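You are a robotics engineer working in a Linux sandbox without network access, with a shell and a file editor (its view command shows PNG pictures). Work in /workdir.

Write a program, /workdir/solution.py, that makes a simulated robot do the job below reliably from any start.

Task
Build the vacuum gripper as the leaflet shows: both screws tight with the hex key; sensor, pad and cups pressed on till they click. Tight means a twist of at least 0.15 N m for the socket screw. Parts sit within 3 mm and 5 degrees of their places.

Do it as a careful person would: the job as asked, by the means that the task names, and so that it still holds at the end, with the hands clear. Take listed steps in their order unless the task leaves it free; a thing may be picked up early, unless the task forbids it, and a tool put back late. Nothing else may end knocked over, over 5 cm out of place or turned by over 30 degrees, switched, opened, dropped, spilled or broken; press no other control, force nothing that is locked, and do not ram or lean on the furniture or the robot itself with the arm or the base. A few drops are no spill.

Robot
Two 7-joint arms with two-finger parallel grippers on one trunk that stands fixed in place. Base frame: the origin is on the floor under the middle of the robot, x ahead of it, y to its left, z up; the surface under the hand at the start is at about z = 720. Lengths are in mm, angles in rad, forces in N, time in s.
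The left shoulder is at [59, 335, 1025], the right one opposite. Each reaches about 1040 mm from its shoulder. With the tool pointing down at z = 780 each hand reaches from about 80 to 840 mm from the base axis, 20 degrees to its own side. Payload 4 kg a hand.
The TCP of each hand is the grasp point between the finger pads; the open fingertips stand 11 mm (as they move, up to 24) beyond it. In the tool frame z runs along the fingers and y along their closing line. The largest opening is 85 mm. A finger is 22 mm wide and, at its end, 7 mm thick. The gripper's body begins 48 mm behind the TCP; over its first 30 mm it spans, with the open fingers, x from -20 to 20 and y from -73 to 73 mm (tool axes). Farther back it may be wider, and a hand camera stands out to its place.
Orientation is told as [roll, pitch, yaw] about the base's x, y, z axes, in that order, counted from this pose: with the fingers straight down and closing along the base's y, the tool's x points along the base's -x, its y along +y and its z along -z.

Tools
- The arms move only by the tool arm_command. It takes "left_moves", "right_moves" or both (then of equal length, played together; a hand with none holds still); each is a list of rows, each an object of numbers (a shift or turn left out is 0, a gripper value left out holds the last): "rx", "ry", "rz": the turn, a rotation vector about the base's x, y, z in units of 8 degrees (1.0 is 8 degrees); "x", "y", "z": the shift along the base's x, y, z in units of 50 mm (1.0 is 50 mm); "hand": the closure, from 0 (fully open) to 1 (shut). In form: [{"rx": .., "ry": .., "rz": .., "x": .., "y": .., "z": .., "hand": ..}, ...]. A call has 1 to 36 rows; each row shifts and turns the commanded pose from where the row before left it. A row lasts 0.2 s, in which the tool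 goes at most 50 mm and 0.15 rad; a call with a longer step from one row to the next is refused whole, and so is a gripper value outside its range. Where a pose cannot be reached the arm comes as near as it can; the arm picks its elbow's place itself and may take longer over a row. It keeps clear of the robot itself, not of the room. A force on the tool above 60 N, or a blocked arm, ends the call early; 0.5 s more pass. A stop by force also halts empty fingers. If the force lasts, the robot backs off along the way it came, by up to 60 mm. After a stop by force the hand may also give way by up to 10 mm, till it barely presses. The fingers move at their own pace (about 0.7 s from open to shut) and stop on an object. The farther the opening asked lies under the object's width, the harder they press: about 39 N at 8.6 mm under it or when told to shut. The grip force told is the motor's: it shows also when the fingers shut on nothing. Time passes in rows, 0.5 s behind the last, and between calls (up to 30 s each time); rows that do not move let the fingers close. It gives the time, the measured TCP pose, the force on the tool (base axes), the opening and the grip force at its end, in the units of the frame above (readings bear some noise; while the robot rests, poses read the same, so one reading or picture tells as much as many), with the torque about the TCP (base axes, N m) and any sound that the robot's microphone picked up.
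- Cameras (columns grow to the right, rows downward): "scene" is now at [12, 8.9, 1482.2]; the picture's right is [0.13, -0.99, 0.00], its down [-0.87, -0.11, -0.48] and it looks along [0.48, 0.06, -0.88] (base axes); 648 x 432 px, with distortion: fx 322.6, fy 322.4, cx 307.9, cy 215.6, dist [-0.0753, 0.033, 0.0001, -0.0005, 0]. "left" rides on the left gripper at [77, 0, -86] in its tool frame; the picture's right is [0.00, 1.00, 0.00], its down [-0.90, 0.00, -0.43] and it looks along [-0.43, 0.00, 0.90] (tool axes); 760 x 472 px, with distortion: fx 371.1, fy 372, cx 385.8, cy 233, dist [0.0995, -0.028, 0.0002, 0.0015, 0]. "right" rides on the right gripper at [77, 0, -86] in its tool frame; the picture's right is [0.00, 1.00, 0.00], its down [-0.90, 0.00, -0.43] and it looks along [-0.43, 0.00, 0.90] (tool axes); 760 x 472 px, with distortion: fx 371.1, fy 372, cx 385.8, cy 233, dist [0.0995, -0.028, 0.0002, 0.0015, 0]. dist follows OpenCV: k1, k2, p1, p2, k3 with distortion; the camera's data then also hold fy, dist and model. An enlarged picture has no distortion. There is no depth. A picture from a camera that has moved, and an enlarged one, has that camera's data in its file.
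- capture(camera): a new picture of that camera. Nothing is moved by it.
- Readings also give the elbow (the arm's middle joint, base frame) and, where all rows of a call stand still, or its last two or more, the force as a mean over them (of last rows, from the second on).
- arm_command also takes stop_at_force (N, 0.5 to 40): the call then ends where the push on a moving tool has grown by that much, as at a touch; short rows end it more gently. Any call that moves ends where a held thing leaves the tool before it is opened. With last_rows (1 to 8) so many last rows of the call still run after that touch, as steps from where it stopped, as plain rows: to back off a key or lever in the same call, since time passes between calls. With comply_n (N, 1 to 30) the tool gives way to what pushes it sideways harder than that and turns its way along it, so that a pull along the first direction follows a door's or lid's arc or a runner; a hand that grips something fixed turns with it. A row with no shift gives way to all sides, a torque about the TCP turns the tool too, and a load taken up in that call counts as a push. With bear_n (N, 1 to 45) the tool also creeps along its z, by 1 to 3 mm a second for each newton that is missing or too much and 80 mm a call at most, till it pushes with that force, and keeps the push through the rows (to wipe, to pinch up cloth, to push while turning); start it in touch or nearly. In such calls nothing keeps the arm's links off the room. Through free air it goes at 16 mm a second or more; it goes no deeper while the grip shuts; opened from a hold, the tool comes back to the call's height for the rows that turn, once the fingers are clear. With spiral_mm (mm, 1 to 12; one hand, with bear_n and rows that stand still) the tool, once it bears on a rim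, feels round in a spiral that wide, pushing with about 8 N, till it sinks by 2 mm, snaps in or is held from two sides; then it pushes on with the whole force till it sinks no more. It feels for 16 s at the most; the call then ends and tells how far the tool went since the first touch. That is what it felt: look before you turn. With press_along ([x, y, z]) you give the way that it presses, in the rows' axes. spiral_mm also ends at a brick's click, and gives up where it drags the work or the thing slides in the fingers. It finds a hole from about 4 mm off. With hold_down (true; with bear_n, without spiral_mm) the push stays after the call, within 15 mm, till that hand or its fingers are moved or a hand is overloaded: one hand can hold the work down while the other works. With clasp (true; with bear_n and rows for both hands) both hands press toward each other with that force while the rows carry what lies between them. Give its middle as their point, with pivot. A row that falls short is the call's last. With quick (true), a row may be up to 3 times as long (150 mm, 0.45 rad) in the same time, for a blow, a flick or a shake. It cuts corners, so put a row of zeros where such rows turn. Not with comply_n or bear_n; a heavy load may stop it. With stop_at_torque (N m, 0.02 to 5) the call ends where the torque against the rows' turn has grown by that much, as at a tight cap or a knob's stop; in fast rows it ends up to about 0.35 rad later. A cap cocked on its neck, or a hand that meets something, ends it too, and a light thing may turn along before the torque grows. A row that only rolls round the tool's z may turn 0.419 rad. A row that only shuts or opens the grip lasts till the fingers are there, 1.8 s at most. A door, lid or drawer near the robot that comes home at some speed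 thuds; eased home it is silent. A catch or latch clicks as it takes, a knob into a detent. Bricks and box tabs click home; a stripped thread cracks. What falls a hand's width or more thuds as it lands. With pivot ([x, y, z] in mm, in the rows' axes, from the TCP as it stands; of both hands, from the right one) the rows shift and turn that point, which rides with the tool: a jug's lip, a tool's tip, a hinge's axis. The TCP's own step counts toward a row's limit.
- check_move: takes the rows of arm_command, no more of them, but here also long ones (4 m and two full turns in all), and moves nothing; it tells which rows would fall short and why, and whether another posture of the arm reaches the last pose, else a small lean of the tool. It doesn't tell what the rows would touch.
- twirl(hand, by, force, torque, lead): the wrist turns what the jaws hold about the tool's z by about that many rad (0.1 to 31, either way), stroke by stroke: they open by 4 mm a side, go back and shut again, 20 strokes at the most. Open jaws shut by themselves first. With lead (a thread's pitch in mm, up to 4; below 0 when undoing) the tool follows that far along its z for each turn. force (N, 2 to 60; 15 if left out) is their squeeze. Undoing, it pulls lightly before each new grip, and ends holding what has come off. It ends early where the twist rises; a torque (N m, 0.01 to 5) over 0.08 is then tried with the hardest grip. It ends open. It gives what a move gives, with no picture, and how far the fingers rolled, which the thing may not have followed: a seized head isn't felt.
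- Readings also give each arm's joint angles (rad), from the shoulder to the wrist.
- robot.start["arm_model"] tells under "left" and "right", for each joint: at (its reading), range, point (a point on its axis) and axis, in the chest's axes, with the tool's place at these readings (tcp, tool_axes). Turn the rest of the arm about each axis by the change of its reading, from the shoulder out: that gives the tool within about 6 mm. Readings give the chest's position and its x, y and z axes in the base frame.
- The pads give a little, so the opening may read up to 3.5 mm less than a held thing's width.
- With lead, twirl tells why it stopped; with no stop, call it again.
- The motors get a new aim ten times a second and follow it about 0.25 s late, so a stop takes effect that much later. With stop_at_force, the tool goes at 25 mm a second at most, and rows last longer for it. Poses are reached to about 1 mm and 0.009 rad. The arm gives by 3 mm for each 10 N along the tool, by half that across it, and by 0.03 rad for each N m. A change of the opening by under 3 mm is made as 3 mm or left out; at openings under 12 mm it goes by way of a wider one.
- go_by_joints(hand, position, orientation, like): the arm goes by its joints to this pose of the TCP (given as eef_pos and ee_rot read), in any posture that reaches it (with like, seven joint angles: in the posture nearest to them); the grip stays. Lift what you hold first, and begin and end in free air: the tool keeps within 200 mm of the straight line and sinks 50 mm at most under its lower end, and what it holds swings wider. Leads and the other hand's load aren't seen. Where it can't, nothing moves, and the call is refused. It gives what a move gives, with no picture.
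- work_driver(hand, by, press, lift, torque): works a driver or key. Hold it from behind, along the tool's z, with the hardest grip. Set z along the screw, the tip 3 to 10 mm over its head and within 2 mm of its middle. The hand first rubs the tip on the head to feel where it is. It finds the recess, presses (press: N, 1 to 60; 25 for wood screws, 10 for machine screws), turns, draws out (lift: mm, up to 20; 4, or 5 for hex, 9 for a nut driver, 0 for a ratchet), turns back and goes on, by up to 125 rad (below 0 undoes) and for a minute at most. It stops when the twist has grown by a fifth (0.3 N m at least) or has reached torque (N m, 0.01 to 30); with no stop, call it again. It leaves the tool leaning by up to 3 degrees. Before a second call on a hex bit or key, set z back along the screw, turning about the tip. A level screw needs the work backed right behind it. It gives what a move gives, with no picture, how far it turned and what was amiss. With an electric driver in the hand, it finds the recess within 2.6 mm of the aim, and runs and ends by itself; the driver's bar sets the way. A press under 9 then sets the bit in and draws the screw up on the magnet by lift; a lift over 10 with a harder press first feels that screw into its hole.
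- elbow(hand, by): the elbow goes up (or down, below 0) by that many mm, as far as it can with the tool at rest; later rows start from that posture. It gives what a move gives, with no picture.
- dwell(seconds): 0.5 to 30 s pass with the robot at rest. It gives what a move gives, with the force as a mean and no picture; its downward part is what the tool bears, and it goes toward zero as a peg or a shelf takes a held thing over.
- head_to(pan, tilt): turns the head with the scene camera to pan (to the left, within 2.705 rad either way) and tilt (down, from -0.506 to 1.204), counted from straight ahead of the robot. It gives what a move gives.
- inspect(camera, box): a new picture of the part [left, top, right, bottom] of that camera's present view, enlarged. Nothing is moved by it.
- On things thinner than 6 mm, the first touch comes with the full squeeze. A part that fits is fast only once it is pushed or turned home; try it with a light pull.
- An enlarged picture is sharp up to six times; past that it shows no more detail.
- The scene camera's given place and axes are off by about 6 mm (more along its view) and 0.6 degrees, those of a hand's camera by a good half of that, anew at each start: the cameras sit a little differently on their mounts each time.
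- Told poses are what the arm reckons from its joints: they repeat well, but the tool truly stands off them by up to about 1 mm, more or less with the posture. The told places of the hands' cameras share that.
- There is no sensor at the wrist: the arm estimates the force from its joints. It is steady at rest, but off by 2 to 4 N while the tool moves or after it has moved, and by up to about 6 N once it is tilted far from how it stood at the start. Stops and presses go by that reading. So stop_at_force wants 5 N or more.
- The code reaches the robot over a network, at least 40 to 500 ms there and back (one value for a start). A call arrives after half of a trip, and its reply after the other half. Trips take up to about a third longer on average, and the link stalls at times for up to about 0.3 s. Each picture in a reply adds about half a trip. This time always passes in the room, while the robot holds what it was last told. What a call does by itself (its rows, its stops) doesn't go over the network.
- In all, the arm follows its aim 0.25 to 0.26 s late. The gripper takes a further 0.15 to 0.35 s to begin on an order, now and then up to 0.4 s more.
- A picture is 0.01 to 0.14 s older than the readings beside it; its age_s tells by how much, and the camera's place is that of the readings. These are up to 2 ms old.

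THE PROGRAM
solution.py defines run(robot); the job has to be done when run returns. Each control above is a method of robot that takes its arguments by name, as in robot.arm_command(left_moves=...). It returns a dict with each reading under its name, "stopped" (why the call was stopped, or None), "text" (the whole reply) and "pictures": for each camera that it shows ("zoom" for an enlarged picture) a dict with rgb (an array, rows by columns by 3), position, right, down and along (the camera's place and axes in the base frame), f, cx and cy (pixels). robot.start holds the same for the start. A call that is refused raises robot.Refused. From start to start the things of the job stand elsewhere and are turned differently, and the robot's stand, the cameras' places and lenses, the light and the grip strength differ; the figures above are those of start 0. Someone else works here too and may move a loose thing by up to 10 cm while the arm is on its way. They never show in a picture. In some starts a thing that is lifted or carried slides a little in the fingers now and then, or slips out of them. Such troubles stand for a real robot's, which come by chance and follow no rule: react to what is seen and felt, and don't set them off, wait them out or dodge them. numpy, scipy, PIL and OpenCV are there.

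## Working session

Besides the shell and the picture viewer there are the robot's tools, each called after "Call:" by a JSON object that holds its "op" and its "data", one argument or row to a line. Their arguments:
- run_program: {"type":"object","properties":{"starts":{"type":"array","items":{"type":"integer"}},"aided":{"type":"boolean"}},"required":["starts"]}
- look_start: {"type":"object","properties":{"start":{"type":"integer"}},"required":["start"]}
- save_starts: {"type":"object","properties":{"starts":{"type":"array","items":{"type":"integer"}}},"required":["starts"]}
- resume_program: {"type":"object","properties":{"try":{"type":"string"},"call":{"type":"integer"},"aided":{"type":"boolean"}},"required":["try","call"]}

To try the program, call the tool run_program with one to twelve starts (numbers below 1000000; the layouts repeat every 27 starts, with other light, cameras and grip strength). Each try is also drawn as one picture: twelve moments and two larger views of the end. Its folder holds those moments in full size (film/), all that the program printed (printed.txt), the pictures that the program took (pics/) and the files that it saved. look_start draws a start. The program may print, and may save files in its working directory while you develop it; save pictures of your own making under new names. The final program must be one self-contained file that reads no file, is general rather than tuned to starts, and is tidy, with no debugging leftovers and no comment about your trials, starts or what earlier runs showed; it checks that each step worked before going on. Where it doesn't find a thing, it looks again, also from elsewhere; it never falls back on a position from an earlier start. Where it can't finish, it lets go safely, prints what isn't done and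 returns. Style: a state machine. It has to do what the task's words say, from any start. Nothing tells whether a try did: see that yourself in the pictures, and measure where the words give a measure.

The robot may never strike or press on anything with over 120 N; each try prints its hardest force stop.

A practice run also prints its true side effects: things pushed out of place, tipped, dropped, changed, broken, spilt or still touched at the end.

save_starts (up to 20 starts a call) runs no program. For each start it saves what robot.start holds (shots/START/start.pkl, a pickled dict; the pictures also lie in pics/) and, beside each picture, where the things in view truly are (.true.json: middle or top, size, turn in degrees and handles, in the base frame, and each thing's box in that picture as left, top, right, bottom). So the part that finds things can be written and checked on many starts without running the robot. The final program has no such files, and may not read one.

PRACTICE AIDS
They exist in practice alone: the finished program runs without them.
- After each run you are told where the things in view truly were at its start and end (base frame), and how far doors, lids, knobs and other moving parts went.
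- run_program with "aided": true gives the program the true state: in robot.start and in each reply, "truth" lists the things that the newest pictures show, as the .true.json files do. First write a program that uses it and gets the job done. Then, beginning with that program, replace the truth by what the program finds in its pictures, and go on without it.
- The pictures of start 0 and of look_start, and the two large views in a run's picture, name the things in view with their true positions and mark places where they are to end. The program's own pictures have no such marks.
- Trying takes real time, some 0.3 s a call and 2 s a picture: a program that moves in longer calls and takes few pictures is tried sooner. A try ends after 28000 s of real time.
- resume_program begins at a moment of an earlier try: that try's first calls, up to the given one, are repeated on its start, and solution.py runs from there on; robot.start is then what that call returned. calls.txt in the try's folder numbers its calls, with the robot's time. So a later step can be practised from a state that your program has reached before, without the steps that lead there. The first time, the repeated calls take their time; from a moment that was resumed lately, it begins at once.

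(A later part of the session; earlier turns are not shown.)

```bash
cd /workdir && ls && wc -l src/*.py
```

```text
KEEP
__pycache__
cal.pkl
cal0.pkl
dat.py
dev.py
exp_body.py
exp_cup.py
exp_rel.py
gather.py
last.sh
layout_rough.pkl
leaf.pkl
lg
lib0.py
m1.py
m2.py
m3.py
meas.py
mkb.py
mock.py
mont.py
pics
prog.py
ref.pkl
runs
rv.py
shots
solution.py
src
src_016
src_018
src_021
src_022
start0
sub.py
t1.py
t10.py
t11.py
t12.py
t13.py
t14.pkl
t14.py
t15.py
t16.py
t17.py
t18.py
t19.py
t2.py
t20.py
t21.py
t22.py
t23.py
t24.py
t25.py
t26.py
t27.py
t28.py
t29.py
t3.py
t30.py
t31.py
t32.py
t33.py
t34.py
t35.py
t36.py
t4.py
t5.py
t6.py
t7.py
t8.py
t9.py
things.pkl
v
wrapper.py
   168 src/a_geometry.py
    59 src/b_hand.py
   133 src/c_shapes.py
   189 src/d_arm.py
   116 src/e_view.py
   148 src/f_fit.py
   138 src/g_kinds.py
   155 src/h_bench.py
   327 src/i_plan.py
    51 src/j_seats.py
   434 src/k_hand.py
   355 src/l_job.py
  2273 total
dev.py (trace->log.txt, o*.jpg overlays, ck*.pkl checkpoints for resume; touch KEEP to save raw pictures) + prog.py (execs src); solution.py = thin wrapper while developing
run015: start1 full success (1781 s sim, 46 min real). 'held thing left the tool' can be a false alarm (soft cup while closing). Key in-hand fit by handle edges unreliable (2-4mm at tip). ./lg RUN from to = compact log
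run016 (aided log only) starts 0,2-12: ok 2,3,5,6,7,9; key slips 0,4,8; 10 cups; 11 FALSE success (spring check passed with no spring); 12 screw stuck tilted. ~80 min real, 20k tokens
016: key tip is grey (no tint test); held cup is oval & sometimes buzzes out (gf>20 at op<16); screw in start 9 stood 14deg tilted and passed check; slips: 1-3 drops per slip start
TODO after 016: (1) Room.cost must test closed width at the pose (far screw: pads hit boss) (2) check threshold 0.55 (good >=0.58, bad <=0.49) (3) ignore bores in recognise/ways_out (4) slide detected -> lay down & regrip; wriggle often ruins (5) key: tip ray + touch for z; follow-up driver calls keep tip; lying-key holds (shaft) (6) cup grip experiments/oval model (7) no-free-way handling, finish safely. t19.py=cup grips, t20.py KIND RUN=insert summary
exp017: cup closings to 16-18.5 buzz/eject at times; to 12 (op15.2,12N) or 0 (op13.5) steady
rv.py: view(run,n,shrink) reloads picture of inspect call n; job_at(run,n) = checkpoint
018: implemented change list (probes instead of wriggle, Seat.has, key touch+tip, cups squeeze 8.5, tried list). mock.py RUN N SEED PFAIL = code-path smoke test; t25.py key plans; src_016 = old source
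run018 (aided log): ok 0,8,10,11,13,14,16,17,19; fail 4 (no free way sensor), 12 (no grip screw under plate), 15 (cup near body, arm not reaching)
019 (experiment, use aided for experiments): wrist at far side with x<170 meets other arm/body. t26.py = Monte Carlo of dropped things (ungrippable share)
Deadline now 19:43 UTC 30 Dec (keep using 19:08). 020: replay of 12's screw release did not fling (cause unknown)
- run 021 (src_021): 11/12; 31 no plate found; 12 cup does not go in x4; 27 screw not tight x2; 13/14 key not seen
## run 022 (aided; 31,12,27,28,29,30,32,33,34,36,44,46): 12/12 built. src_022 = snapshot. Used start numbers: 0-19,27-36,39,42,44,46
```

```bash
cd /workdir && cat src/a_geometry.py src/b_hand.py src/c_shapes.py
```

```text
"""Assembles the vacuum gripper on its stand, in the order of the leaflet.

Lengths are in mm and angles in rad. The program is a state machine (class Job) on top of
  - models of the parts, the fixtures and the hand, made of boxes and cylinders,
  - vision, which fits these models to pictures from the hand cameras,
  - a planner, which chooses collision-free grips and turns parts over by regripping,
  - the arms' moves, with force stops wherever something may be touched.
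"""
import contextlib
import itertools
from collections import namedtuple
from functools import lru_cache

import cv2
import numpy as np
from scipy.spatial.transform import Rotation

TABLE = 720.0
UP = np.array([0.0, 0.0, 1.0])
DOWNWARD = np.diag([-1.0, 1.0, -1.0])


# ---------------------------------------------------------------------------------------------
# Geometry
# ---------------------------------------------------------------------------------------------

def turn(vector):
    """Rotation matrix (or matrices) of a rotation vector."""
    vector = np.asarray(vector, float)
    return Rotation.from_rotvec(vector.reshape(-1, 3)).as_matrix().reshape(*vector.shape, 3)


def unit(v):
    v = np.asarray(v, float)
    return v / np.maximum(np.linalg.norm(v, axis=-1, keepdims=True), 1e-9)


def angle(a, b):
    return np.arccos(np.clip((unit(a) * unit(b)).sum(-1), -1, 1))


def wrap(a):
    return (a + np.pi) % (2 * np.pi) - np.pi


def swing(a, b):
    """Rotation vector of the shortest turn that takes direction a to direction b."""
    axis = np.cross(a, b) + [1e-9, 0, 0]
    return unit(axis) * angle(a, b)[..., None]


def heading(a):
    return np.array([np.cos(a), np.sin(a), 0.0])


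class Pose:
    """A place and an orientation."""

    def __init__(self, p=(0, 0, 0), R=np.eye(3)):
        self.p, self.R = np.array(p, float), R

    def __call__(self, points):
        return np.asarray(points, float) @ self.R.T + self.p

    def __matmul__(self, other):
        return Pose(self(other.p), self.R @ other.R)

    def __add__(self, shift):
        return Pose(self.p + shift, self.R)

    def local(self, points):
        return (np.asarray(points, float) - self.p) @ self.R

    def inverse(self):
        return Pose(-self.p @ self.R, self.R.T)

    def distance(self, other):
        """How far the poses are apart, with a turn counted at a lever of 100 mm."""
        return np.linalg.norm(self.p - other.p) + 100 * Rotation.from_matrix(self.R @ other.R.T).magnitude()

    @property
    def axis(self):
        return self.R[:, 2]

    @property
    def yaw(self):
        return np.arctan2(self.R[1, 0], self.R[0, 0])

    @property
    def tilt(self):
        return float(angle(self.axis, UP))


class Solid:
    """A box or, if round, a cylinder about its own z."""

    def __init__(self, pose, half, round_=False):
        self.pose, self.half, self.round = pose, np.array(half, float), round_

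    def moved(self, pose):
        return Solid(pose @ self.pose, self.half, self.round)

    def corners(self, grow=0.0):
        ring = RING[::3] if self.round else np.array([[1, 1, 0], [1, -1, 0], [-1, -1, 0], [-1, 1, 0]])
        return self.pose(np.vstack([ring + UP, ring - UP]) * (self.half + grow))

    def skin(self, step):
        """Points on the surface, at most step apart."""
        ticks = [np.linspace(-1, 1, int(np.ceil(2 * h / step)) + 1) for h in self.half]
        grid = np.stack(np.meshgrid(*ticks), -1).reshape(-1, 3)
        grid = grid[abs(grid).max(1) > 0.999]
        if self.round:
            grid[:, :2] = unit(grid[:, :2]) * abs(grid[:, :2]).max(1, keepdims=True)
        return self.pose(grid * self.half)


RING = np.array([heading(a) for a in np.arange(48) * np.pi / 24])


def box(x, y, z0, z1, hx, hy, yaw=0.0):
    return Solid(Pose((x, y, (z0 + z1) / 2), turn(UP * yaw)), (hx, hy, (z1 - z0) / 2))


def post(x, y, z0, z1, r):
    return Solid(Pose((x, y, (z0 + z1) / 2)), (r, r, (z1 - z0) / 2), True)


class Obstacles:
    """A set of solids, arranged for distance queries."""

    def __init__(self, solids):
        self.p = np.array([s.pose.p for s in solids])
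        self.R = np.array([s.pose.R for s in solids])
        self.half = np.array([s.half for s in solids])
        self.round = np.array([s.round for s in solids])
        reach = (abs(self.R) @ self.half[..., None])[..., 0]
        self.low, self.high = self.p - reach, self.p + reach
        sides = np.array([(x, y, z) for x in (-1, 1) for y in (-1, 1) for z in (-1, 1)], float)
        half = self.half * np.where(self.round[:, None], [0.71, 0.71, 1], 1)
        self.corners = ((sides * half[:, None]) @ self.R.transpose(0, 2, 1) + self.p[:, None]).reshape(-1, 3)

    def gap(self, points, most=12.0):
        """Least distance of the points from the solids (below 0 inside), up to most."""
        near = ((points.max(0, initial=-np.inf) > self.low - most) & (points.min(0, initial=np.inf) < self.high + most)).all(1)
        if not near.any():
            return most
        local = (points[None] - self.p[near, None]) @ self.R[near]
        d = abs(local) - self.half[near, None]
        rounds = self.round[near]
        d[rounds, :, 0] = np.hypot(local[rounds, :, 0], local[rounds, :, 1]) - self.half[near][rounds, :1]
        d[rounds, :, 1] = -1e3
        outside = np.maximum(d, 0)
        return min(most, float((np.sqrt((outside * outside).sum(2)) + np.minimum(d.max(2), 0)).min()))

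    def hide(self, points, eye):
        """Which of the points the solids hide from the eye."""
        o = (points[None] - self.p[:, None]) @ self.R
        d = (eye - self.p[:, None]) @ self.R - o + 1e-9
        half = np.maximum(self.half[:, None] - 0.3, 0.01)
        t0, t1 = (-half - o) / d, (half - o) / d
        first, last = np.minimum(t0, t1).max(2), np.maximum(t0, t1).min(2)
        a, b = (d[..., :2] ** 2).sum(2), (o[..., :2] * d[..., :2]).sum(2)
        root = np.sqrt(np.maximum(b * b - a * ((o[..., :2] ** 2).sum(2) - half[..., 0] ** 2), 0))
        first = np.where(self.round[:, None], np.maximum(first, (-b - root) / a), first)
        last = np.where(self.round[:, None], np.minimum(last, (-b + root) / a), last)
        return ((last > np.maximum(first, 0)) & (first < 1)).any(0)


# ---------------------------------------------------------------------------------------------
# The hand, in its tool frame
# ---------------------------------------------------------------------------------------------

STROKE = 85.0


def fingertip(width):
    """How far the fingertips stand beyond the TCP at this opening."""
    return np.sqrt(57.15 ** 2 - (width / 2 - 5.7) ** 2) - 32.7


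def link(a, b, half_x, half_thick):
    """A bar of the finger linkage between two points (y, z)."""
    a, b = np.array([0, *a]), np.array([0, *b])
    R = turn([np.arctan2(a[1] - b[1], b[2] - a[2]), 0, 0])
    return Solid(Pose((a + b) / 2, R), (half_x, half_thick, np.linalg.norm(b - a) / 2))


@lru_cache(None)
def hand_solids(width):
    """The hand at this opening: the two finger pads first."""
    h, e, shut = width / 2, fingertip(width), 1 - width / STROKE
    crank = (62 - 7 * shut, -87 + 24 * shut)
    solids = [box(0, s * (h + 3.5), e - 37, e, 11, 3.5) for s in (1, -1)]
    for s in (1, -1):
        solids += [link((s * (h + 5), e - 24), (s * (h + 25), e - 51), 12, 5),
                   link((s * (h + 22), e - 47), (s * crank[0], crank[1]), 13, 7),
                   link((s * (h + 9), e - 40), (s * 13, -77), 19.5, 6)]
    camera = Solid(Pose((82, 0, -97), turn([0, -0.445, 0])), (22, 22, 13))
    return solids + [camera, box(0, 0, -90, -60, 20, 62), box(0, 0, -150, -72, 37, 43),
                     box(52, 0, -185, -120, 42, 52), post(0, 0, -330, -150, 48)]


@lru_cache(None)
def hand_skin(width):
    """Points on the hand's surface, in three groups: finger pads, linkage, body."""
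    solids = hand_solids(width)
    return [np.vstack([s.skin(step) for s in group])
            for group, step in ((solids[:2], 4.5), (solids[2:8], 9), (solids[8:], 22))]


@lru_cache(None)
def hand_body(width):
    return Obstacles(hand_solids(width))


def clearance(obstacles, tool, width, most=12.0):
    """The hand's distance from the obstacles at this tool pose and opening, up to most."""
    width = min(int(round(width)), int(STROKE))
    for points in hand_skin(width):
        most = obstacles.gap(tool(points), most)
        if most < -1:
            return most
    corners = tool.local(obstacles.corners)
    corners = corners[(abs(corners - [30, 0, -150]) < np.array([80, 75, 180]) + most).all(1)]
    return hand_body(width).gap(corners, most) if len(corners) else most


# ---------------------------------------------------------------------------------------------
# The things. Each has its own frame: z is up once it is mounted, and starts at its underside.
# ---------------------------------------------------------------------------------------------

def circle(x, y, z, r, count=None, sunk=0.0):
    """Points and tangents of a level circle; sunk is how far it lies under the face that it is seen through."""
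    a = np.linspace(0, 2 * np.pi, count or int(np.clip(4 * r, 14, 48)), endpoint=False)
    c, s, o = np.cos(a), np.sin(a), 0 * a
    return np.stack([x + r * c, y + r * s, z + o, -s, c, o, sunk + o], 1)


def line(a, b, count=10):
    """Points and tangents of a straight edge."""
    a, b = np.array(a, float), np.array(b, float)
    t = (np.arange(count)[:, None] + 0.5) / count
    return np.hstack([a + t * (b - a), np.tile([*unit(b - a), 0], (count, 1))])


def rectangle(z, hx, hy, count=14):
    corners = [(hx, hy, z), (-hx, hy, z), (-hx, -hy, z), (hx, -hy, z)]
    return np.vstack([line(corners[i - 1], corners[i], count) for i in range(4)])


def silhouette(corners, eye):
    """Points and tangents of the outline of a convex body."""
    R = turn(swing(UP, corners.mean(0) - eye))
    seen = (corners - eye) @ R
    ring = corners[cv2.convexHull(np.float32(seen[:, :2] / seen[:, 2:]), returnPoints=False).ravel()]
    return [line(a, b, int(1 + np.linalg.norm(b - a) / 3)) for a, b in zip(ring, np.roll(ring, 1, 0))]


def bevelled(solid, bevel):
    """The corners of a box with bevelled edges."""
    return np.vstack([Solid(solid.pose, solid.half - bevel * (1 - axis)).corners() for axis in np.eye(3)])


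class Shape:
    """A thing's solids, its sharp edges, its round flanks as (x, y, r0, z0, r1, z1) and the corners of a convex part."""

    def __init__(self, solids, edges, flanks=(), coloured=None, opaque=None, convex=None, middle=0.5):
        self.solids, self.edges, self.flanks, self.convex = solids, np.vstack(edges), flanks, convex
        self.coloured, self.opaque = coloured or solids, Obstacles(opaque or solids)
        self.height = max(s.corners()[:, 2].max() for s in solids)
        self.middle = UP * self.height * middle
        self.skin = np.vstack([s.skin(max(3.5, s.half.max() / 5)) for s in solids])
        self.core = np.vstack([Solid(s.pose, s.half * 0.8, s.round).skin(max(3.0, s.half.max() / 3)) for s in self.coloured])
        self.radius = max(np.linalg.norm(s.corners() - self.middle, axis=1).max() for s in solids)

    def outline(self, eye):
        """Points and tangents of the edges that are seen from the eye (given in the thing's frame)."""
        edges = [self.edges]
        for x, y, r0, z0, r1, z1 in self.flanks:
            cos = (r0 + (r1 - r0) * (eye[2] - z0) / (z1 - z0)) / np.hypot(eye[0] - x, eye[1] - y)
            if abs(cos) < 1:
                for side in (1, -1):
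                    out = heading(np.arctan2(eye[1] - y, eye[0] - x) + side * np.arccos(cos))
                    edges.append(line([x, y, z0] + r0 * out, [x, y, z1] + r1 * out, int(min(2 + (z1 - z0) / 2, 10))))
        edges = np.vstack(edges)
        edges = edges[~self.opaque.hide(edges[:, :3] + edges[:, 6:] * UP, eye)]
        return edges if self.convex is None else np.vstack([edges, *silhouette(self.convex, eye)])


def lathe(profile, rims, coloured=slice(None)):
    """A round thing from its profile and its sharp rims, both as (radius, z) from below."""
    flanks = [(0, 0, *a, *b) for a, b in zip(profile, profile[1:]) if b[1] > a[1]]
    solids = []
    for _, _, r0, z0, r1, z1 in flanks:
        ticks = np.linspace(0, 1, int(np.ceil(abs(r1 - r0) / 1.7)) + 1 + (r0 == r1))
        solids += [post(0, 0, z0 + a * (z1 - z0), z0 + b * (z1 - z0), r0 + (r1 - r0) * (a + b) / 2 - abs(r1 - r0) * (b - a) / 4)
                   for a, b in zip(ticks, ticks[1:])]
    return Shape(solids, [circle(0, 0, z, r, None, *sunk) for r, z, *sunk in rims], [f for f in flanks if f[5] - f[3] > 1.5], solids[coloured])


CORNERS = [(1, 1), (1, -1), (-1, 1), (-1, -1)]
STEMS = [(50.0 * a, 50.0 * b) for a, b in CORNERS]
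SCREW_HOLES = [(21.0, 0.0), (-21.0, 0.0)]
SENSOR_HOLE = (0.0, -53.0)


def flange_holes(z):
    return [circle(x, y, z, 4.5) for x, y in SCREW_HOLES] + [circle(0, 27, z, 3.5), circle(0, -27, z, 5)]


STAND = Shape(
    [box(0, 0, 0, 8, 50, 60), post(0, 0, 8, 29, 22), box(0, 0, 29, 45, 31, 38),
     post(0, 27, 45, 57, 3), post(0, -27, 45, 57, 4.5)],
    [rectangle(45, 31, 38), circle(0, 27, 57, 2), circle(0, -27, 57, 3.5)]
    + [circle(x, y, 45, 4.15, 20) for x, y in SCREW_HOLES] + [circle(40.7 * a, 50.6 * b, 9, 3.4) for a, b in CORNERS],
    [(0, 27, 3, 46, 3, 55), (0, -27, 4.5, 46, 4.5, 55)])

BRASSWORK = [post(0, 0, 8, 18, 9), post(0, 0, 18, 28, 5)] + [post(x, y, 7.6, 41, 4) for x, y in STEMS]

PLATE = Shape(
    [box(0, 0, 0, 8, 31, 38), post(*SENSOR_HOLE, 0, 8, 12), *BRASSWORK]
    + [solid for x, y in STEMS for solid in (box(0.72 * x, 0.72 * y, 0, 7.6, 20, 7.5, np.arctan2(y, x)),
                                             post(x, y, 0, 7.6, 11))],
    flange_holes(8) + [circle(*SENSOR_HOLE, 8, 6.2), circle(*SENSOR_HOLE, 8, 12), circle(0, 0, 28, 4),
                       line((31, -20, 8), (31, 20, 8)), line((-31, -20, 8), (-31, 20, 8)), line((-20, 38, 8), (20, 38, 8))]
    + [circle(x, y, z, r, 18) for x, y in STEMS for z, r in ((41, 3), (7.5, 11))],
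    [(0, 0, 9, 9, 9, 17), (0, 0, 5, 20, 5, 27)] + [(x, y, 4, 10, 4, 39) for x, y in STEMS], BRASSWORK)

GASKET = Shape([box(0, 0, 0, 4, 31, 38)], flange_holes(4) + [rectangle(4, 31, 38)])

HANDLE = box(0, 0, 86, 106, 35, 8)
KEY = Shape([HANDLE, post(0, 0, 0, 76, 3.3), post(0, 0, 76, 86, 6)], [circle(0, 0, 0, 3.2, 8)], [(0, 0, 3.2, 1, 3.2, 35), (0, 0, 3.2, 35, 3.2, 70)],
            [HANDLE], convex=bevelled(HANDLE, 4), middle=0.75)

KEY_TIP = lathe([(3.2, 0), (3.2, 10)], [(3.2, 0)])
SCREW = lathe([(3, 0), (4, 1.3), (4, 22), (6.5, 22), (6.5, 30)], [(2.8, 0), (6.5, 22), (6.4, 29.8)])
SENSOR = lathe([(4.5, 0), (6, 1.5), (6, 12), (8, 12), (8, 34)], [(4.5, 0), (8, 12), (7.8, 33.7), (5.4, 34.2)], slice(2, 3))
PAD = lathe([(11, 0), (11, 11.5), (24, 18), (26, 18), (26, 27)], [(11, 0.3), (26, 18.3), (26, 26.5), (8.9, 27), (7.6, 27)])
COLLAR = lathe([(9, 0), (9, 10)], [(9, 0.4), (9, 9.6), (4.3, 0.8, -0.8), (4.3, 9.2, 0.8)])
CUP = lathe([(7.5, 0), (7.5, 9), (9.8, 11.4), (7.5, 14), (11, 18.7)],
            [(7.5, 0.4), (4.15, 0.8, -0.8), (9.8, 11.4), (11, 18.5), (4.85, 15.2, 3.5)])
SPRING = Shape([post(0, 0, 0, 16, 7)], [circle(0, 0, z, r, 30) for z in (0.4, 15.6) for r in (5.3, 6.8)],
               [(0, 0, 6.8, 1, 6.8, 15)], opaque=[post(0, 0, 0.4, 15.6, 6.8)])

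LEAFLET = Shape([box(0, 0, 0, 297, 0.3, 210)],
                [line((0, a, b), (0, c, d), 25) for a, b, c, d in
                 ((-210, 0, 210, 0), (210, 0, 210, 297), (210, 297, -210, 297), (-210, 297, -210, 0))])

PEGS = [(x, y) for x in (-75, -25, 25) for y in (140, 190, 240, 290)] + [(80, 255)]
BASES = [box(0, 215, 0, 6, 110, 100), box(5, -200, 0, 6, 115, 70), box(-20, -375, 0, 6, 23, 75), STAND.solids[0]]
BOLTS = [post(b.pose.p[0] + i * (b.half[0] - inset), b.pose.p[1] + j * (b.half[1] - inset), 6, b.half[2] * 2 + 1.5, 3.5)
         for b, inset in zip(BASES, (6, 6, 6, 9.3)) for i, j in CORNERS]
FITTINGS = (BOLTS + [post(x, y, 6, 13.5, 3) for x, y in PEGS]
            + [box(x, y, 6, 14, 25, 4) for x in (45, -70) for y in (-185, -215)])
SOCKET = post(80, 175, 6, 20, 13)
RACK = box(-20, -375, 6, 36, 13, 60)
STAND_LABEL = box(-40, 0, 8, 8.1, 6.5, 36)
KEY_HOME = Pose((-20, -420, 3))
PEGS_AND_HOLES = np.array([*STEMS, *SCREW_HOLES, SENSOR_HOLE, (0, 0), (0, 27), (0, -27), *PEGS, SOCKET.pose.p[:2], KEY_HOME.p[:2]])
```

```bash
cd /workdir && cat src/d_arm.py src/e_view.py src/f_fit.py
```

```text
# ---------------------------------------------------------------------------------------------
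# The arms
# ---------------------------------------------------------------------------------------------

UPPER_ARM, FOREARM, WRIST_TO_TCP = 420.8, 314.3, 309.5


class Trouble(Exception):
    """A step did not work and is worth another try."""


class Slipped(Trouble):
    """The held thing seems to have left the fingers."""


def tool_turn(lean, yaw):
    """The tool's orientation: turned by yaw about the vertical, then leaned by a rotation vector."""
    return turn(lean) @ turn(np.multiply.outer(yaw, UP)) @ DOWNWARD


def lean_and_yaw(R):
    """The inverse of tool_turn."""
    lean = swing(-UP, R[..., 2])
    upright = turn(-lean) @ R @ DOWNWARD
    return lean, np.arctan2(upright[..., 1, 0], upright[..., 0, 0])


class Arm:
    """One arm with its gripper. Its natural yaw has the hand camera on the side far from the shoulder.

    sounds is what has been heard during its moves; tried lists the tool poses at which the present step has been tried.
    """

    def __init__(self, robot, name):
        self.robot, self.name = robot, name
        self.side = 1 if name == "left" else -1
        self.shoulder = np.array([59.0, 335.0 * self.side, 1025.0])
        self.reply = robot.start
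        self.sounds, self.tried, self.at_rest = "", [], True

    def read(self, what):
        return self.reply[f"{self.name}_{what}"]

    @property
    def pose(self):
        return Pose(self.read("eef_pos"), Rotation.from_euler("xyz", self.read("ee_rot")).as_matrix() @ DOWNWARD)

    @property
    def opening(self):
        return self.read("opening")

    @property
    def force(self):
        return np.array(self.read("wrist_force"))

    @property
    def parking(self):
        p = np.array([470.0, 340.0 * self.side, 1100.0])
        return Pose(p, self.leaning(p))

    def parked_other(self):
        """The room that the other hand takes up while it is parked."""
        x, y, z = self.parking.p
        return post(x + 20, -y, z - 30, z + 400, 110)

    def azimuth(self, p):
        return np.arctan2(p[..., 1] - self.shoulder[1], p[..., 0] - self.shoulder[0])

    def leaning(self, p, lean=0.0, twist=0.0):
        """The orientation at p that leans away from the shoulder, twisted from the natural yaw."""
        a = self.azimuth(p)
        return tool_turn(np.multiply.outer(-lean, heading(a + np.pi / 2)), a + np.pi + twist)

    def strain(self, p, R):
        """How awkward tool poses are with the elbow up; infinite where the arm cannot take them."""
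        z = R[..., 2]
        span = p - WRIST_TO_TCP * z - self.shoulder
        reach = np.linalg.norm(span, axis=-1)
        out = unit(span)
        across = unit(np.cross(UP, out))
        cos = np.clip((UPPER_ARM ** 2 + reach ** 2 - FOREARM ** 2) / (2 * UPPER_ARM * reach), -1, 1)[..., None]
        forearm = unit(span - UPPER_ARM * (cos * out + np.sqrt(1 - cos ** 2) * np.cross(out, across)))
        roll = abs(np.arctan2((z * across).sum(-1), (z * np.cross(across, forearm)).sum(-1)))
        bend = angle(z, forearm)
        spin = angle(R[..., 1], np.cross(z, forearm))
        twist = abs(wrap(lean_and_yaw(R)[1] - self.azimuth(p) - np.pi))
        ahead = span[..., 0]
        excess = [(reach - 690) / 25, (420 - reach) / 40, (0.55 - bend) / 0.2, (bend - 1.75) / 0.15,
                  (spin - 1.7) / 0.5, roll / 1.3, twist / 2.2, (180 - ahead) / 50]
        able = ((reach > 345) & (reach < 731) & (bend > 0.25) & (bend < 1.97) & (ahead > 110)
                & (roll < 1.9) & (spin < 2.55) & (twist < 2.55))
        return np.where(able, sum(np.maximum(e, 0) ** 2 for e in excess), np.inf)

    def reluctance(self, tool):
        """The cost of trying a tool pose that is much like those tried before."""
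        return 2.0 * sum(tool.distance(tried) < 25 for tried in self.tried)

    def within_reach(self, pose, reach=715.0):
        """The pose, drawn toward the shoulder if the arm would have to stretch for it."""
        span = pose.p - WRIST_TO_TCP * pose.axis - self.shoulder
        excess = np.hypot(*span[:2]) - np.sqrt(reach ** 2 - span[2] ** 2)
        return pose + -max(excess, 0) * unit(span * [1, 1, 0])

    def between(self, start, goal, step, twist_near=0.0):
        """Poses from start to goal, a row apart, on the side of the turn that the wrist allows."""
        (lean0, yaw0), (lean1, yaw1) = lean_and_yaw(start.R), lean_and_yaw(goal.R)
        middle0, middle1 = self.azimuth(start.p) + np.pi + twist_near, self.azimuth(goal.p) + np.pi
        yaw0, yaw1 = middle0 + wrap(yaw0 - middle0), middle1 + wrap(yaw1 - middle1)
        turned = np.hypot(np.linalg.norm(lean1 - lean0), yaw1 - yaw0)
        n = int(np.ceil(max(1, np.linalg.norm(goal.p - start.p) / step, turned / 0.13)))
        return [Pose(start.p + t * (goal.p - start.p), tool_turn(lean0 + t * (lean1 - lean0), yaw0 + t * (yaw1 - yaw0)))
                for t in np.arange(1, n + 1) / n]

    def rows(self, legs):
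        """Rows of arm_command for legs of (goal pose, mm per row), from where the tool stands."""
        rows, last, twist = [], self.pose, -self.side * self.read("joint angles")[6]
        for goal, step in legs:
            for pose in self.between(last, goal, step, twist):
                spin = Rotation.from_matrix(pose.R @ last.R.T).as_rotvec() / np.radians(8)
                values = [*(pose.p - last.p) / 50, *spin]
                rows.append(dict(zip(("x", "y", "z", "rx", "ry", "rz"), map(float, values))))
                last = pose
            twist = 0.0
        return rows

    def call(self, tool, **arguments):
        self.reply = getattr(self.robot, tool)(**arguments)
        self.at_rest = tool == "dwell"
        self.sounds += "".join(line for line in self.reply["text"].split("\n") if line.startswith("heard"))
        if "left the tool" in (self.reply["stopped"] or ""):
            raise Slipped("the fingers have closed further on the part")
        return self.reply["stopped"]

    def play(self, rows, **options):
        """Plays the rows; tells why they were stopped, if they were."""
        for i in range(0, len(rows), 36):
            stopped = self.call("arm_command", **{self.name + "_moves": rows[i:i + 36]}, **options)
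            if stopped:
                return stopped
        return None

    def rest(self):
        """Waits till the last move has died away."""
        if not self.at_rest:
            self.call("dwell", seconds=0.5)

    def go(self, legs, width=None):
        """Moves through free air, and sets the opening on the way."""
        rows = self.rows(legs)
        if width is not None:
            rows[0]["hand"] = float(np.clip(1 - width / STROKE, 0, 1))
        stopped = self.play(rows)
        goal = legs[-1][0]
        if not stopped and self.pose.distance(goal) > 8:
            stopped = self.play(self.rows([(goal, 25)]))
        if stopped or self.pose.distance(goal) > 12:
            raise Trouble(f"the {self.name} arm did not get to its goal ({stopped})")

    def settle(self, goal, tolerance=0.5):
        """Takes out what is left of the error after a move."""
        for gain in (1.0, 0.7, 0.7):
            pose = self.pose
            if np.linalg.norm(pose.p - goal.p) < tolerance and pose.distance(goal) < tolerance + 0.8:
                return
            self.play(self.rows([(Pose(pose.p + gain * (goal.p - pose.p), goal.R), 8)]) + [{}])

    def feel(self, goal, step=5.0):
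        """Moves slowly to the goal or to a touch; tells how far it stayed short along the way."""
        way = unit(goal.p - self.pose.p)
        self.play(self.rows([(goal, step)]), stop_at_force=6.0)
        return float((goal.p - self.pose.p) @ way)

    def approach(self, goal):
        """Moves slowly to the goal; tells if it got there. The force reading is noisy, so one stop is no proof of a touch."""
        return any(self.feel(goal) < 2.5 for _ in range(2))

    def set_width(self, width):
        """Opens or shuts the fingers. A soft part that gives way in them is taken for one that has left."""
        with contextlib.suppress(Slipped):
            self.play([{"hand": float(np.clip(1 - width / STROKE, 0, 1))}])

    def raise_elbow(self):
        """Brings the elbow back up if it has swung out to the side."""
        pose = self.pose
        across = unit(np.cross(UP, pose.p - WRIST_TO_TCP * pose.axis - self.shoulder))
        if abs((self.read("elbow") - self.shoulder) @ across) > 90:
            self.call("elbow", hand=self.name, by=200)


# ---------------------------------------------------------------------------------------------
# Pictures
# ---------------------------------------------------------------------------------------------

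def camera_pose(picture):
    return Pose(picture["position"], np.array([picture["right"], picture["down"], picture["along"]]).T)


def misplacement(error):
    """The pose that a vector of three shifts and three turns (at a lever of 200 mm) stands for."""
    return Pose(error[:3], turn(error[3:] / 200))


class View:
    """A picture without distortion, with its camera and the hand's solids.

    table is the table's colour as this camera shows it; all colours are judged against it.
    """

    def __init__(self, picture, error=np.zeros(6), hand=(), shrink=1, table=np.full(3, 100.0)):
        rgb = cv2.resize(np.float32(picture["rgb"]), None, fx=1 / shrink, fy=1 / shrink, interpolation=cv2.INTER_AREA)
        self.f = picture["f"] / shrink
        self.centre = (np.array([picture["cx"], picture["cy"]]) + 0.5) / shrink - 0.5
        self.size = np.array(rgb.shape[1::-1])
        self.told = camera_pose(picture)
        self.pose = self.told @ misplacement(error)
        self.hand = list(hand)
        soft, table = cv2.GaussianBlur(rgb, (0, 0), 0.8), np.float32(table)
        self.colours = soft[::4, ::4].copy()
        self.tone = np.sqrt(soft * 100 / table[1] + 4)
        red, self.light, blue = cv2.split(np.log(soft + 6) - np.log(table + 6))
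        self.redness, self.blueness = red - self.light, blue - self.light

    def project(self, points):
        c = self.pose.local(points)
        return c[..., :2] / np.maximum(c[..., 2:], 1) * self.f + self.centre

    def rays(self, pixels):
        flat = (np.asarray(pixels, float) - self.centre) / self.f
        return unit(np.concatenate([flat, np.ones_like(flat[..., :1])], -1) @ self.pose.R.T)

    def on_level(self, pixels, z):
        rays = self.rays(pixels)
        return self.pose.p + rays * (z - self.pose.p[2]) / rays[..., 2:]

    def scale(self, point):
        """Pixels per mm at this point."""
        return self.f / self.pose.local(point)[2]

    def inside(self, pixels, border=3):
        return ((pixels > border) & (pixels < self.size - 1 - border)).all(-1)

    def cover(self, solids, grow=0.0):
        """The mask of the pixels on which these solids lie."""
        mask = np.zeros(self.light.shape, np.uint8)
        for solid in solids:
            corners = solid.corners(grow)
            if self.pose.local(corners)[:, 2].min() < 20:
                corners = Solid(solid.pose, solid.half + grow, solid.round).skin(15)
                corners = corners[self.pose.local(corners)[:, 2] > 20]
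            if len(corners):
                cv2.fillConvexPoly(mask, cv2.convexHull(np.int32(self.project(corners) * 4)), 1, shift=2)
        return mask > 0


def sample(image, pixels):
    """The image's values at a two-dimensional array of pixel places."""
    return cv2.remap(image, np.float32(pixels), None, cv2.INTER_LINEAR, borderMode=cv2.BORDER_REPLICATE)


class Camera:
    """The camera of one hand; error is how it sits off its told place, table is the table's colour in it."""

    def __init__(self, arm):
        picture = arm.robot.start["pictures"][arm.name]
        self.arm = arm
        self.mount = arm.pose.inverse() @ camera_pose(picture)
        self.f, self.centre = picture["f"], np.array([picture["cx"], picture["cy"]])
        self.size = np.array(picture["rgb"].shape[1::-1])
        self.error, self.table = np.zeros(6), np.full(3, 100.0)

    def shoot(self, point, field, shrink=1):
        """An enlarged picture that is centred on the point and about field mm high there."""
        self.arm.rest()
        tool = self.arm.pose
        c = (tool @ self.mount @ misplacement(self.error)).local(point)
        flat = c[:2] / c[2]
        middle = self.centre + self.f * flat * (1 + 0.1 * flat @ flat)
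        half = self.size / 2 * np.clip(self.f * field / c[2] / self.size[1], 1 / 6, 1)
        middle = np.clip(middle, half, self.size - half)
        reply = self.arm.robot.inspect(camera=self.arm.name, box=[int(x) for x in (*middle - half, *middle + half)])
        hand = [s.moved(tool) for s in hand_solids(round(self.arm.opening))[:8]]
        return View(reply["pictures"]["zoom"], self.error, hand, shrink, self.table)

    def vantages(self, point, sights, distance):
        """For each line of sight, the best tool pose to look at the point from, and its cost."""
        lean, twist = (a.ravel() for a in np.meshgrid(np.arange(-0.1, 0.65, 0.1), np.arange(-1.8, 1.81, 0.3)))
        R = self.arm.leaning(point, lean, twist)
        turned = Rotation.from_matrix(R @ self.arm.pose.R.T).magnitude()
        found = []
        for sight in sights:
            p = point - distance * sight - R @ self.mount.p
            c = sight @ (R @ self.mount.R)
            right, down = c[:, 0] / c[:, 2], c[:, 1] / c[:, 2]
            cost = (self.arm.strain(p, R) + (right / 0.4) ** 4 + ((down + 0.18) / 0.2) ** 4 + 0.5 * turned
                    + np.linalg.norm(p - self.arm.pose.p, axis=1) / 500)
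            best = cost.argmin()
            found.append((cost[best], Pose(p[best], R[best])))
        return found


def sight_lines(slant, count=12):
    """Lines of sight that slant from straight down toward all sides."""
    return [np.sin(slant) * heading(a) - np.cos(slant) * UP for a in np.arange(count) * 2 * np.pi / count]


# ---------------------------------------------------------------------------------------------
# Fitting a thing's edges to pictures
# ---------------------------------------------------------------------------------------------

class Shot:
    """A view that is made ready for one thing near a given place.

    tint tells for each pixel how much it looks like that thing; screens are solids that may hide it.
    """

    def __init__(self, view, place, radius, tint=None, screens=(), tint_edges=0.0):
        self.view, self.tint = view, tint
        self.tone = np.dstack([view.tone, tint * tint_edges]).astype(np.float32) if tint_edges else view.tone
        way = place + np.linspace(0, 1, 30)[:, None] * (view.pose.p - place)
        fingers = [Solid(s.pose, s.half + 0.9, s.round) for s in view.hand]
        screens = [s for s in [*screens, *fingers] if Obstacles([s]).gap(way, radius + 9) < radius + 8]
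        self.screens = Obstacles(screens) if screens else None

    def shows(self, points):
        shown = self.view.inside(self.view.project(points))
        return shown & ~self.screens.hide(points, self.view.pose.p) if self.screens else shown

    def edges(self, shape, pose):
        """The shape's edges in the view: points in the room, their pixels, and their normals in the picture."""
        edges = shape.outline(pose.local(self.view.pose.p))
        edges = edges[self.shows(pose(edges[:, :3]))]
        points = pose(edges[:, :3])
        pixels = self.view.project(points)
        along = unit(self.view.project(points + 0.1 * edges[:, 3:6] @ pose.R.T) - pixels)
        return points, pixels, along[:, ::-1] * [-1, 1]

    def tinted(self, shape, pose):
        """How much the picture looks like the thing where its coloured body should show (None if hidden)."""
        points = pose(shape.core)
        points = points[self.shows(points)]
        return float(sample(self.tint, self.view.project(points)[None]).mean()) if len(points) > 5 else None


def nearest_edges(tone, pixels, normals, span):
    """For each pixel: how far along its normal the picture's edge lies, and how clear that edge is (0 to 1)."""
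    steps = np.arange(-np.ceil(span) - 1.5, np.ceil(span) + 1.6, 0.5)
    across = pixels[:, None] + normals[:, None] * steps[:, None]
    along = (normals[:, ::-1] * [-1, 1])[:, None]
    left, middle, right = (sample(tone, across + k * along) for k in (-1.5, 0, 1.5))
    profile = (left + middle + right) / 3
    slope = np.linalg.norm(profile[:, 2:] - profile[:, :-2], axis=2)
    slant = np.linalg.norm(left - right, axis=2)[:, 1:-1] / 3
    peak = (slope[:, 1:-1] >= slope[:, 2:]) & (slope[:, 1:-1] > slope[:, :-2])
    clear = np.clip(slope - slant, 0, None)[:, 1:-1] * peak
    best = (np.sqrt(clear) * np.exp(-0.5 * (steps[2:-2] / span) ** 2)).argmax(1)
    row = np.arange(len(best))
    a, b, c = slope[row, best], slope[row, best + 1], slope[row, best + 2]
    offset = steps[best + 2] + 0.5 * np.clip(0.5 * (a - c) / (a - 2 * b + c - 1e-6), -1, 1)
    return offset, np.clip((clear[row, best] - 0.06) / 0.2, 0, 1)


def fit(shape, pose, shots, spans, slack, frame=np.eye(3), error=None):
    """Moves the pose till the shape's edges lie on those in the shots.

    spans: how far (mm) edges are looked for, round by round. slack: how far the pose may be off,
    as three shifts and three turns along the frame's axes. If a camera error is given, it is
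    fitted too, in place. Returns the pose, the share of its visible edges that were found, and their number.
    """
    slack = np.r_[slack, [4.0] * 6] if error is not None else np.array(slack, float)
    moved = np.zeros(len(slack))
    found = count = 0
    for span in [*spans, None]:
        middle = pose(shape.middle)
        rows, offsets, weights = [np.zeros((0, len(slack)))], [[]], [[]]
        for shot in shots:
            points, pixels, normals = shot.edges(shape, pose)
            if len(points) == 0:
                continue
            view, scale = shot.view, shot.view.scale(middle)
            offset, clear = nearest_edges(shot.tone, pixels, normals, max((span or 0.4) * scale, 1.5))
            if span is None:
                found += (clear * (abs(offset) < max(0.4 * scale, 1.0))).sum()
                count += len(points)
                continue
            c = view.pose.local(points)
            n = np.c_[normals, -(normals * c[:, :2]).sum(1) / c[:, 2]] * (view.f / scale) / c[:, 2:]
            room = n @ view.pose.R.T
            columns = [room @ frame, np.cross(points - middle, room) @ frame]
            rows.append(np.hstack(columns + ([] if error is None else [-n, np.cross(n, c) / 200])))
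            offsets.append(offset / scale)
            weights.append(clear)
        if span is None:
            return pose, found / max(count, 1), count
        J, r, clear = np.vstack(rows) * slack, np.concatenate(offsets), np.concatenate(weights)
        step = np.zeros(len(slack))
        for _ in range(4):
            w = clear / (1 + ((r - J @ step) / (0.1 + span / 3)) ** 2) / (0.4 + span / 3) ** 2
            step = np.linalg.solve(J.T @ (w[:, None] * J) + np.eye(len(slack)), J.T @ (w * r) - moved)
        moved += step
        step = step * slack
        R = turn(frame @ step[3:6]) @ pose.R
        pose = Pose(middle + frame @ step[:3] - R @ shape.middle, R)
        if error is not None:
            error += step[6:]
            for shot in shots:
                shot.view.pose = shot.view.told @ misplacement(error)


def edge_directions(tone, blur):
    """Two maps that tell the direction of edges (as a doubled angle), with strong and faint ones alike."""
    gx, gy = cv2.Sobel(tone, cv2.CV_32F, 1, 0, scale=1 / 8), cv2.Sobel(tone, cv2.CV_32F, 0, 1, scale=1 / 8)
    xx, yy, xy = (gx * gx).sum(2), (gy * gy).sum(2), (gx * gy).sum(2)
    return [cv2.GaussianBlur(m / (xx + yy + 0.06), (0, 0), blur) for m in (xx - yy, 2 * xy)]


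def guesses(shape, shots, middle, attitudes, radius, height):
    """Tries the shape in each attitude all round the given middle; gives (score, pose), the best first."""
    cell = max(0.7, shape.radius / 45)
    ticks = np.arange(-radius, radius + 0.1, max(cell * 1.3, radius / 16))
    grid = np.stack(np.meshgrid(ticks, ticks, np.arange(-height, height + 0.1, 2.2 * cell)), -1).reshape(-1, 3)
    half = int((shape.radius + 4) / cell)
    wide = half + int(np.hypot(radius * 1.42, height) / cell) + 2
    scores = np.zeros((len(attitudes), len(grid)))
    for shot in shots:
        view = shot.view
        zoom, centre = view.scale(middle) * cell, view.project(middle)
        patch = centre + zoom * np.stack(np.meshgrid(*[np.arange(-wide, wide + 1)] * 2), -1)
        nearer = np.linalg.norm(middle - view.pose.p) - shape.middle[2]
        shown = shot.shows((view.pose.p + view.rays(patch) * nearer).reshape(-1, 3)).reshape(patch.shape[:2])
        maps = edge_directions(shot.tone, zoom) + ([] if shot.tint is None else [shot.tint])
        maps = [np.float32(sample(m, patch) * shown) for m in maps]
        shifts = ((view.project(middle + grid) - centre) / zoom + wide - half)[:, None]
        for k, R in enumerate(attitudes):
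            pose = Pose(middle - R @ shape.middle, R)
            edges = shape.outline(pose.local(view.pose.p))
            pixels = view.project(pose(edges[:, :3]))
            along = unit(view.project(pose(edges[:, :3] + 0.1 * edges[:, 3:6])) - pixels)
            at = tuple(np.clip(np.int32((pixels - centre) / zoom + half + 0.5), 0, 2 * half).T[::-1])
            kernels = np.zeros((3, 2 * half + 1, 2 * half + 1), np.float32)
            np.add.at(kernels[0], at, (along[:, 1] ** 2 - along[:, 0] ** 2) / len(pixels))
            np.add.at(kernels[1], at, -2 * along[:, 0] * along[:, 1] / len(pixels))
            if shot.tint is not None:
                for solid in shape.coloured:
                    corners = (view.project(pose(solid.corners())) - centre) / zoom + half
                    cv2.fillConvexPoly(kernels[2], cv2.convexHull(np.int32(corners * 4)), 1, shift=2)
                rim = cv2.dilate(kernels[2], np.ones((7, 7))) - kernels[2]
                kernels[2] = 0.6 * (kernels[2] / kernels[2].sum() - rim / rim.sum())
            match = sum(cv2.matchTemplate(m, kernel, cv2.TM_CCORR) for m, kernel in zip(maps, kernels))
            scores[k] += sample(match, shifts)[:, 0] / len(shots)
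    best = [(s.max(), Pose(middle + grid[s.argmax()] - R @ shape.middle, R)) for s, R in zip(scores, attitudes)]
    return sorted(best, key=lambda guess: -guess[0])
```

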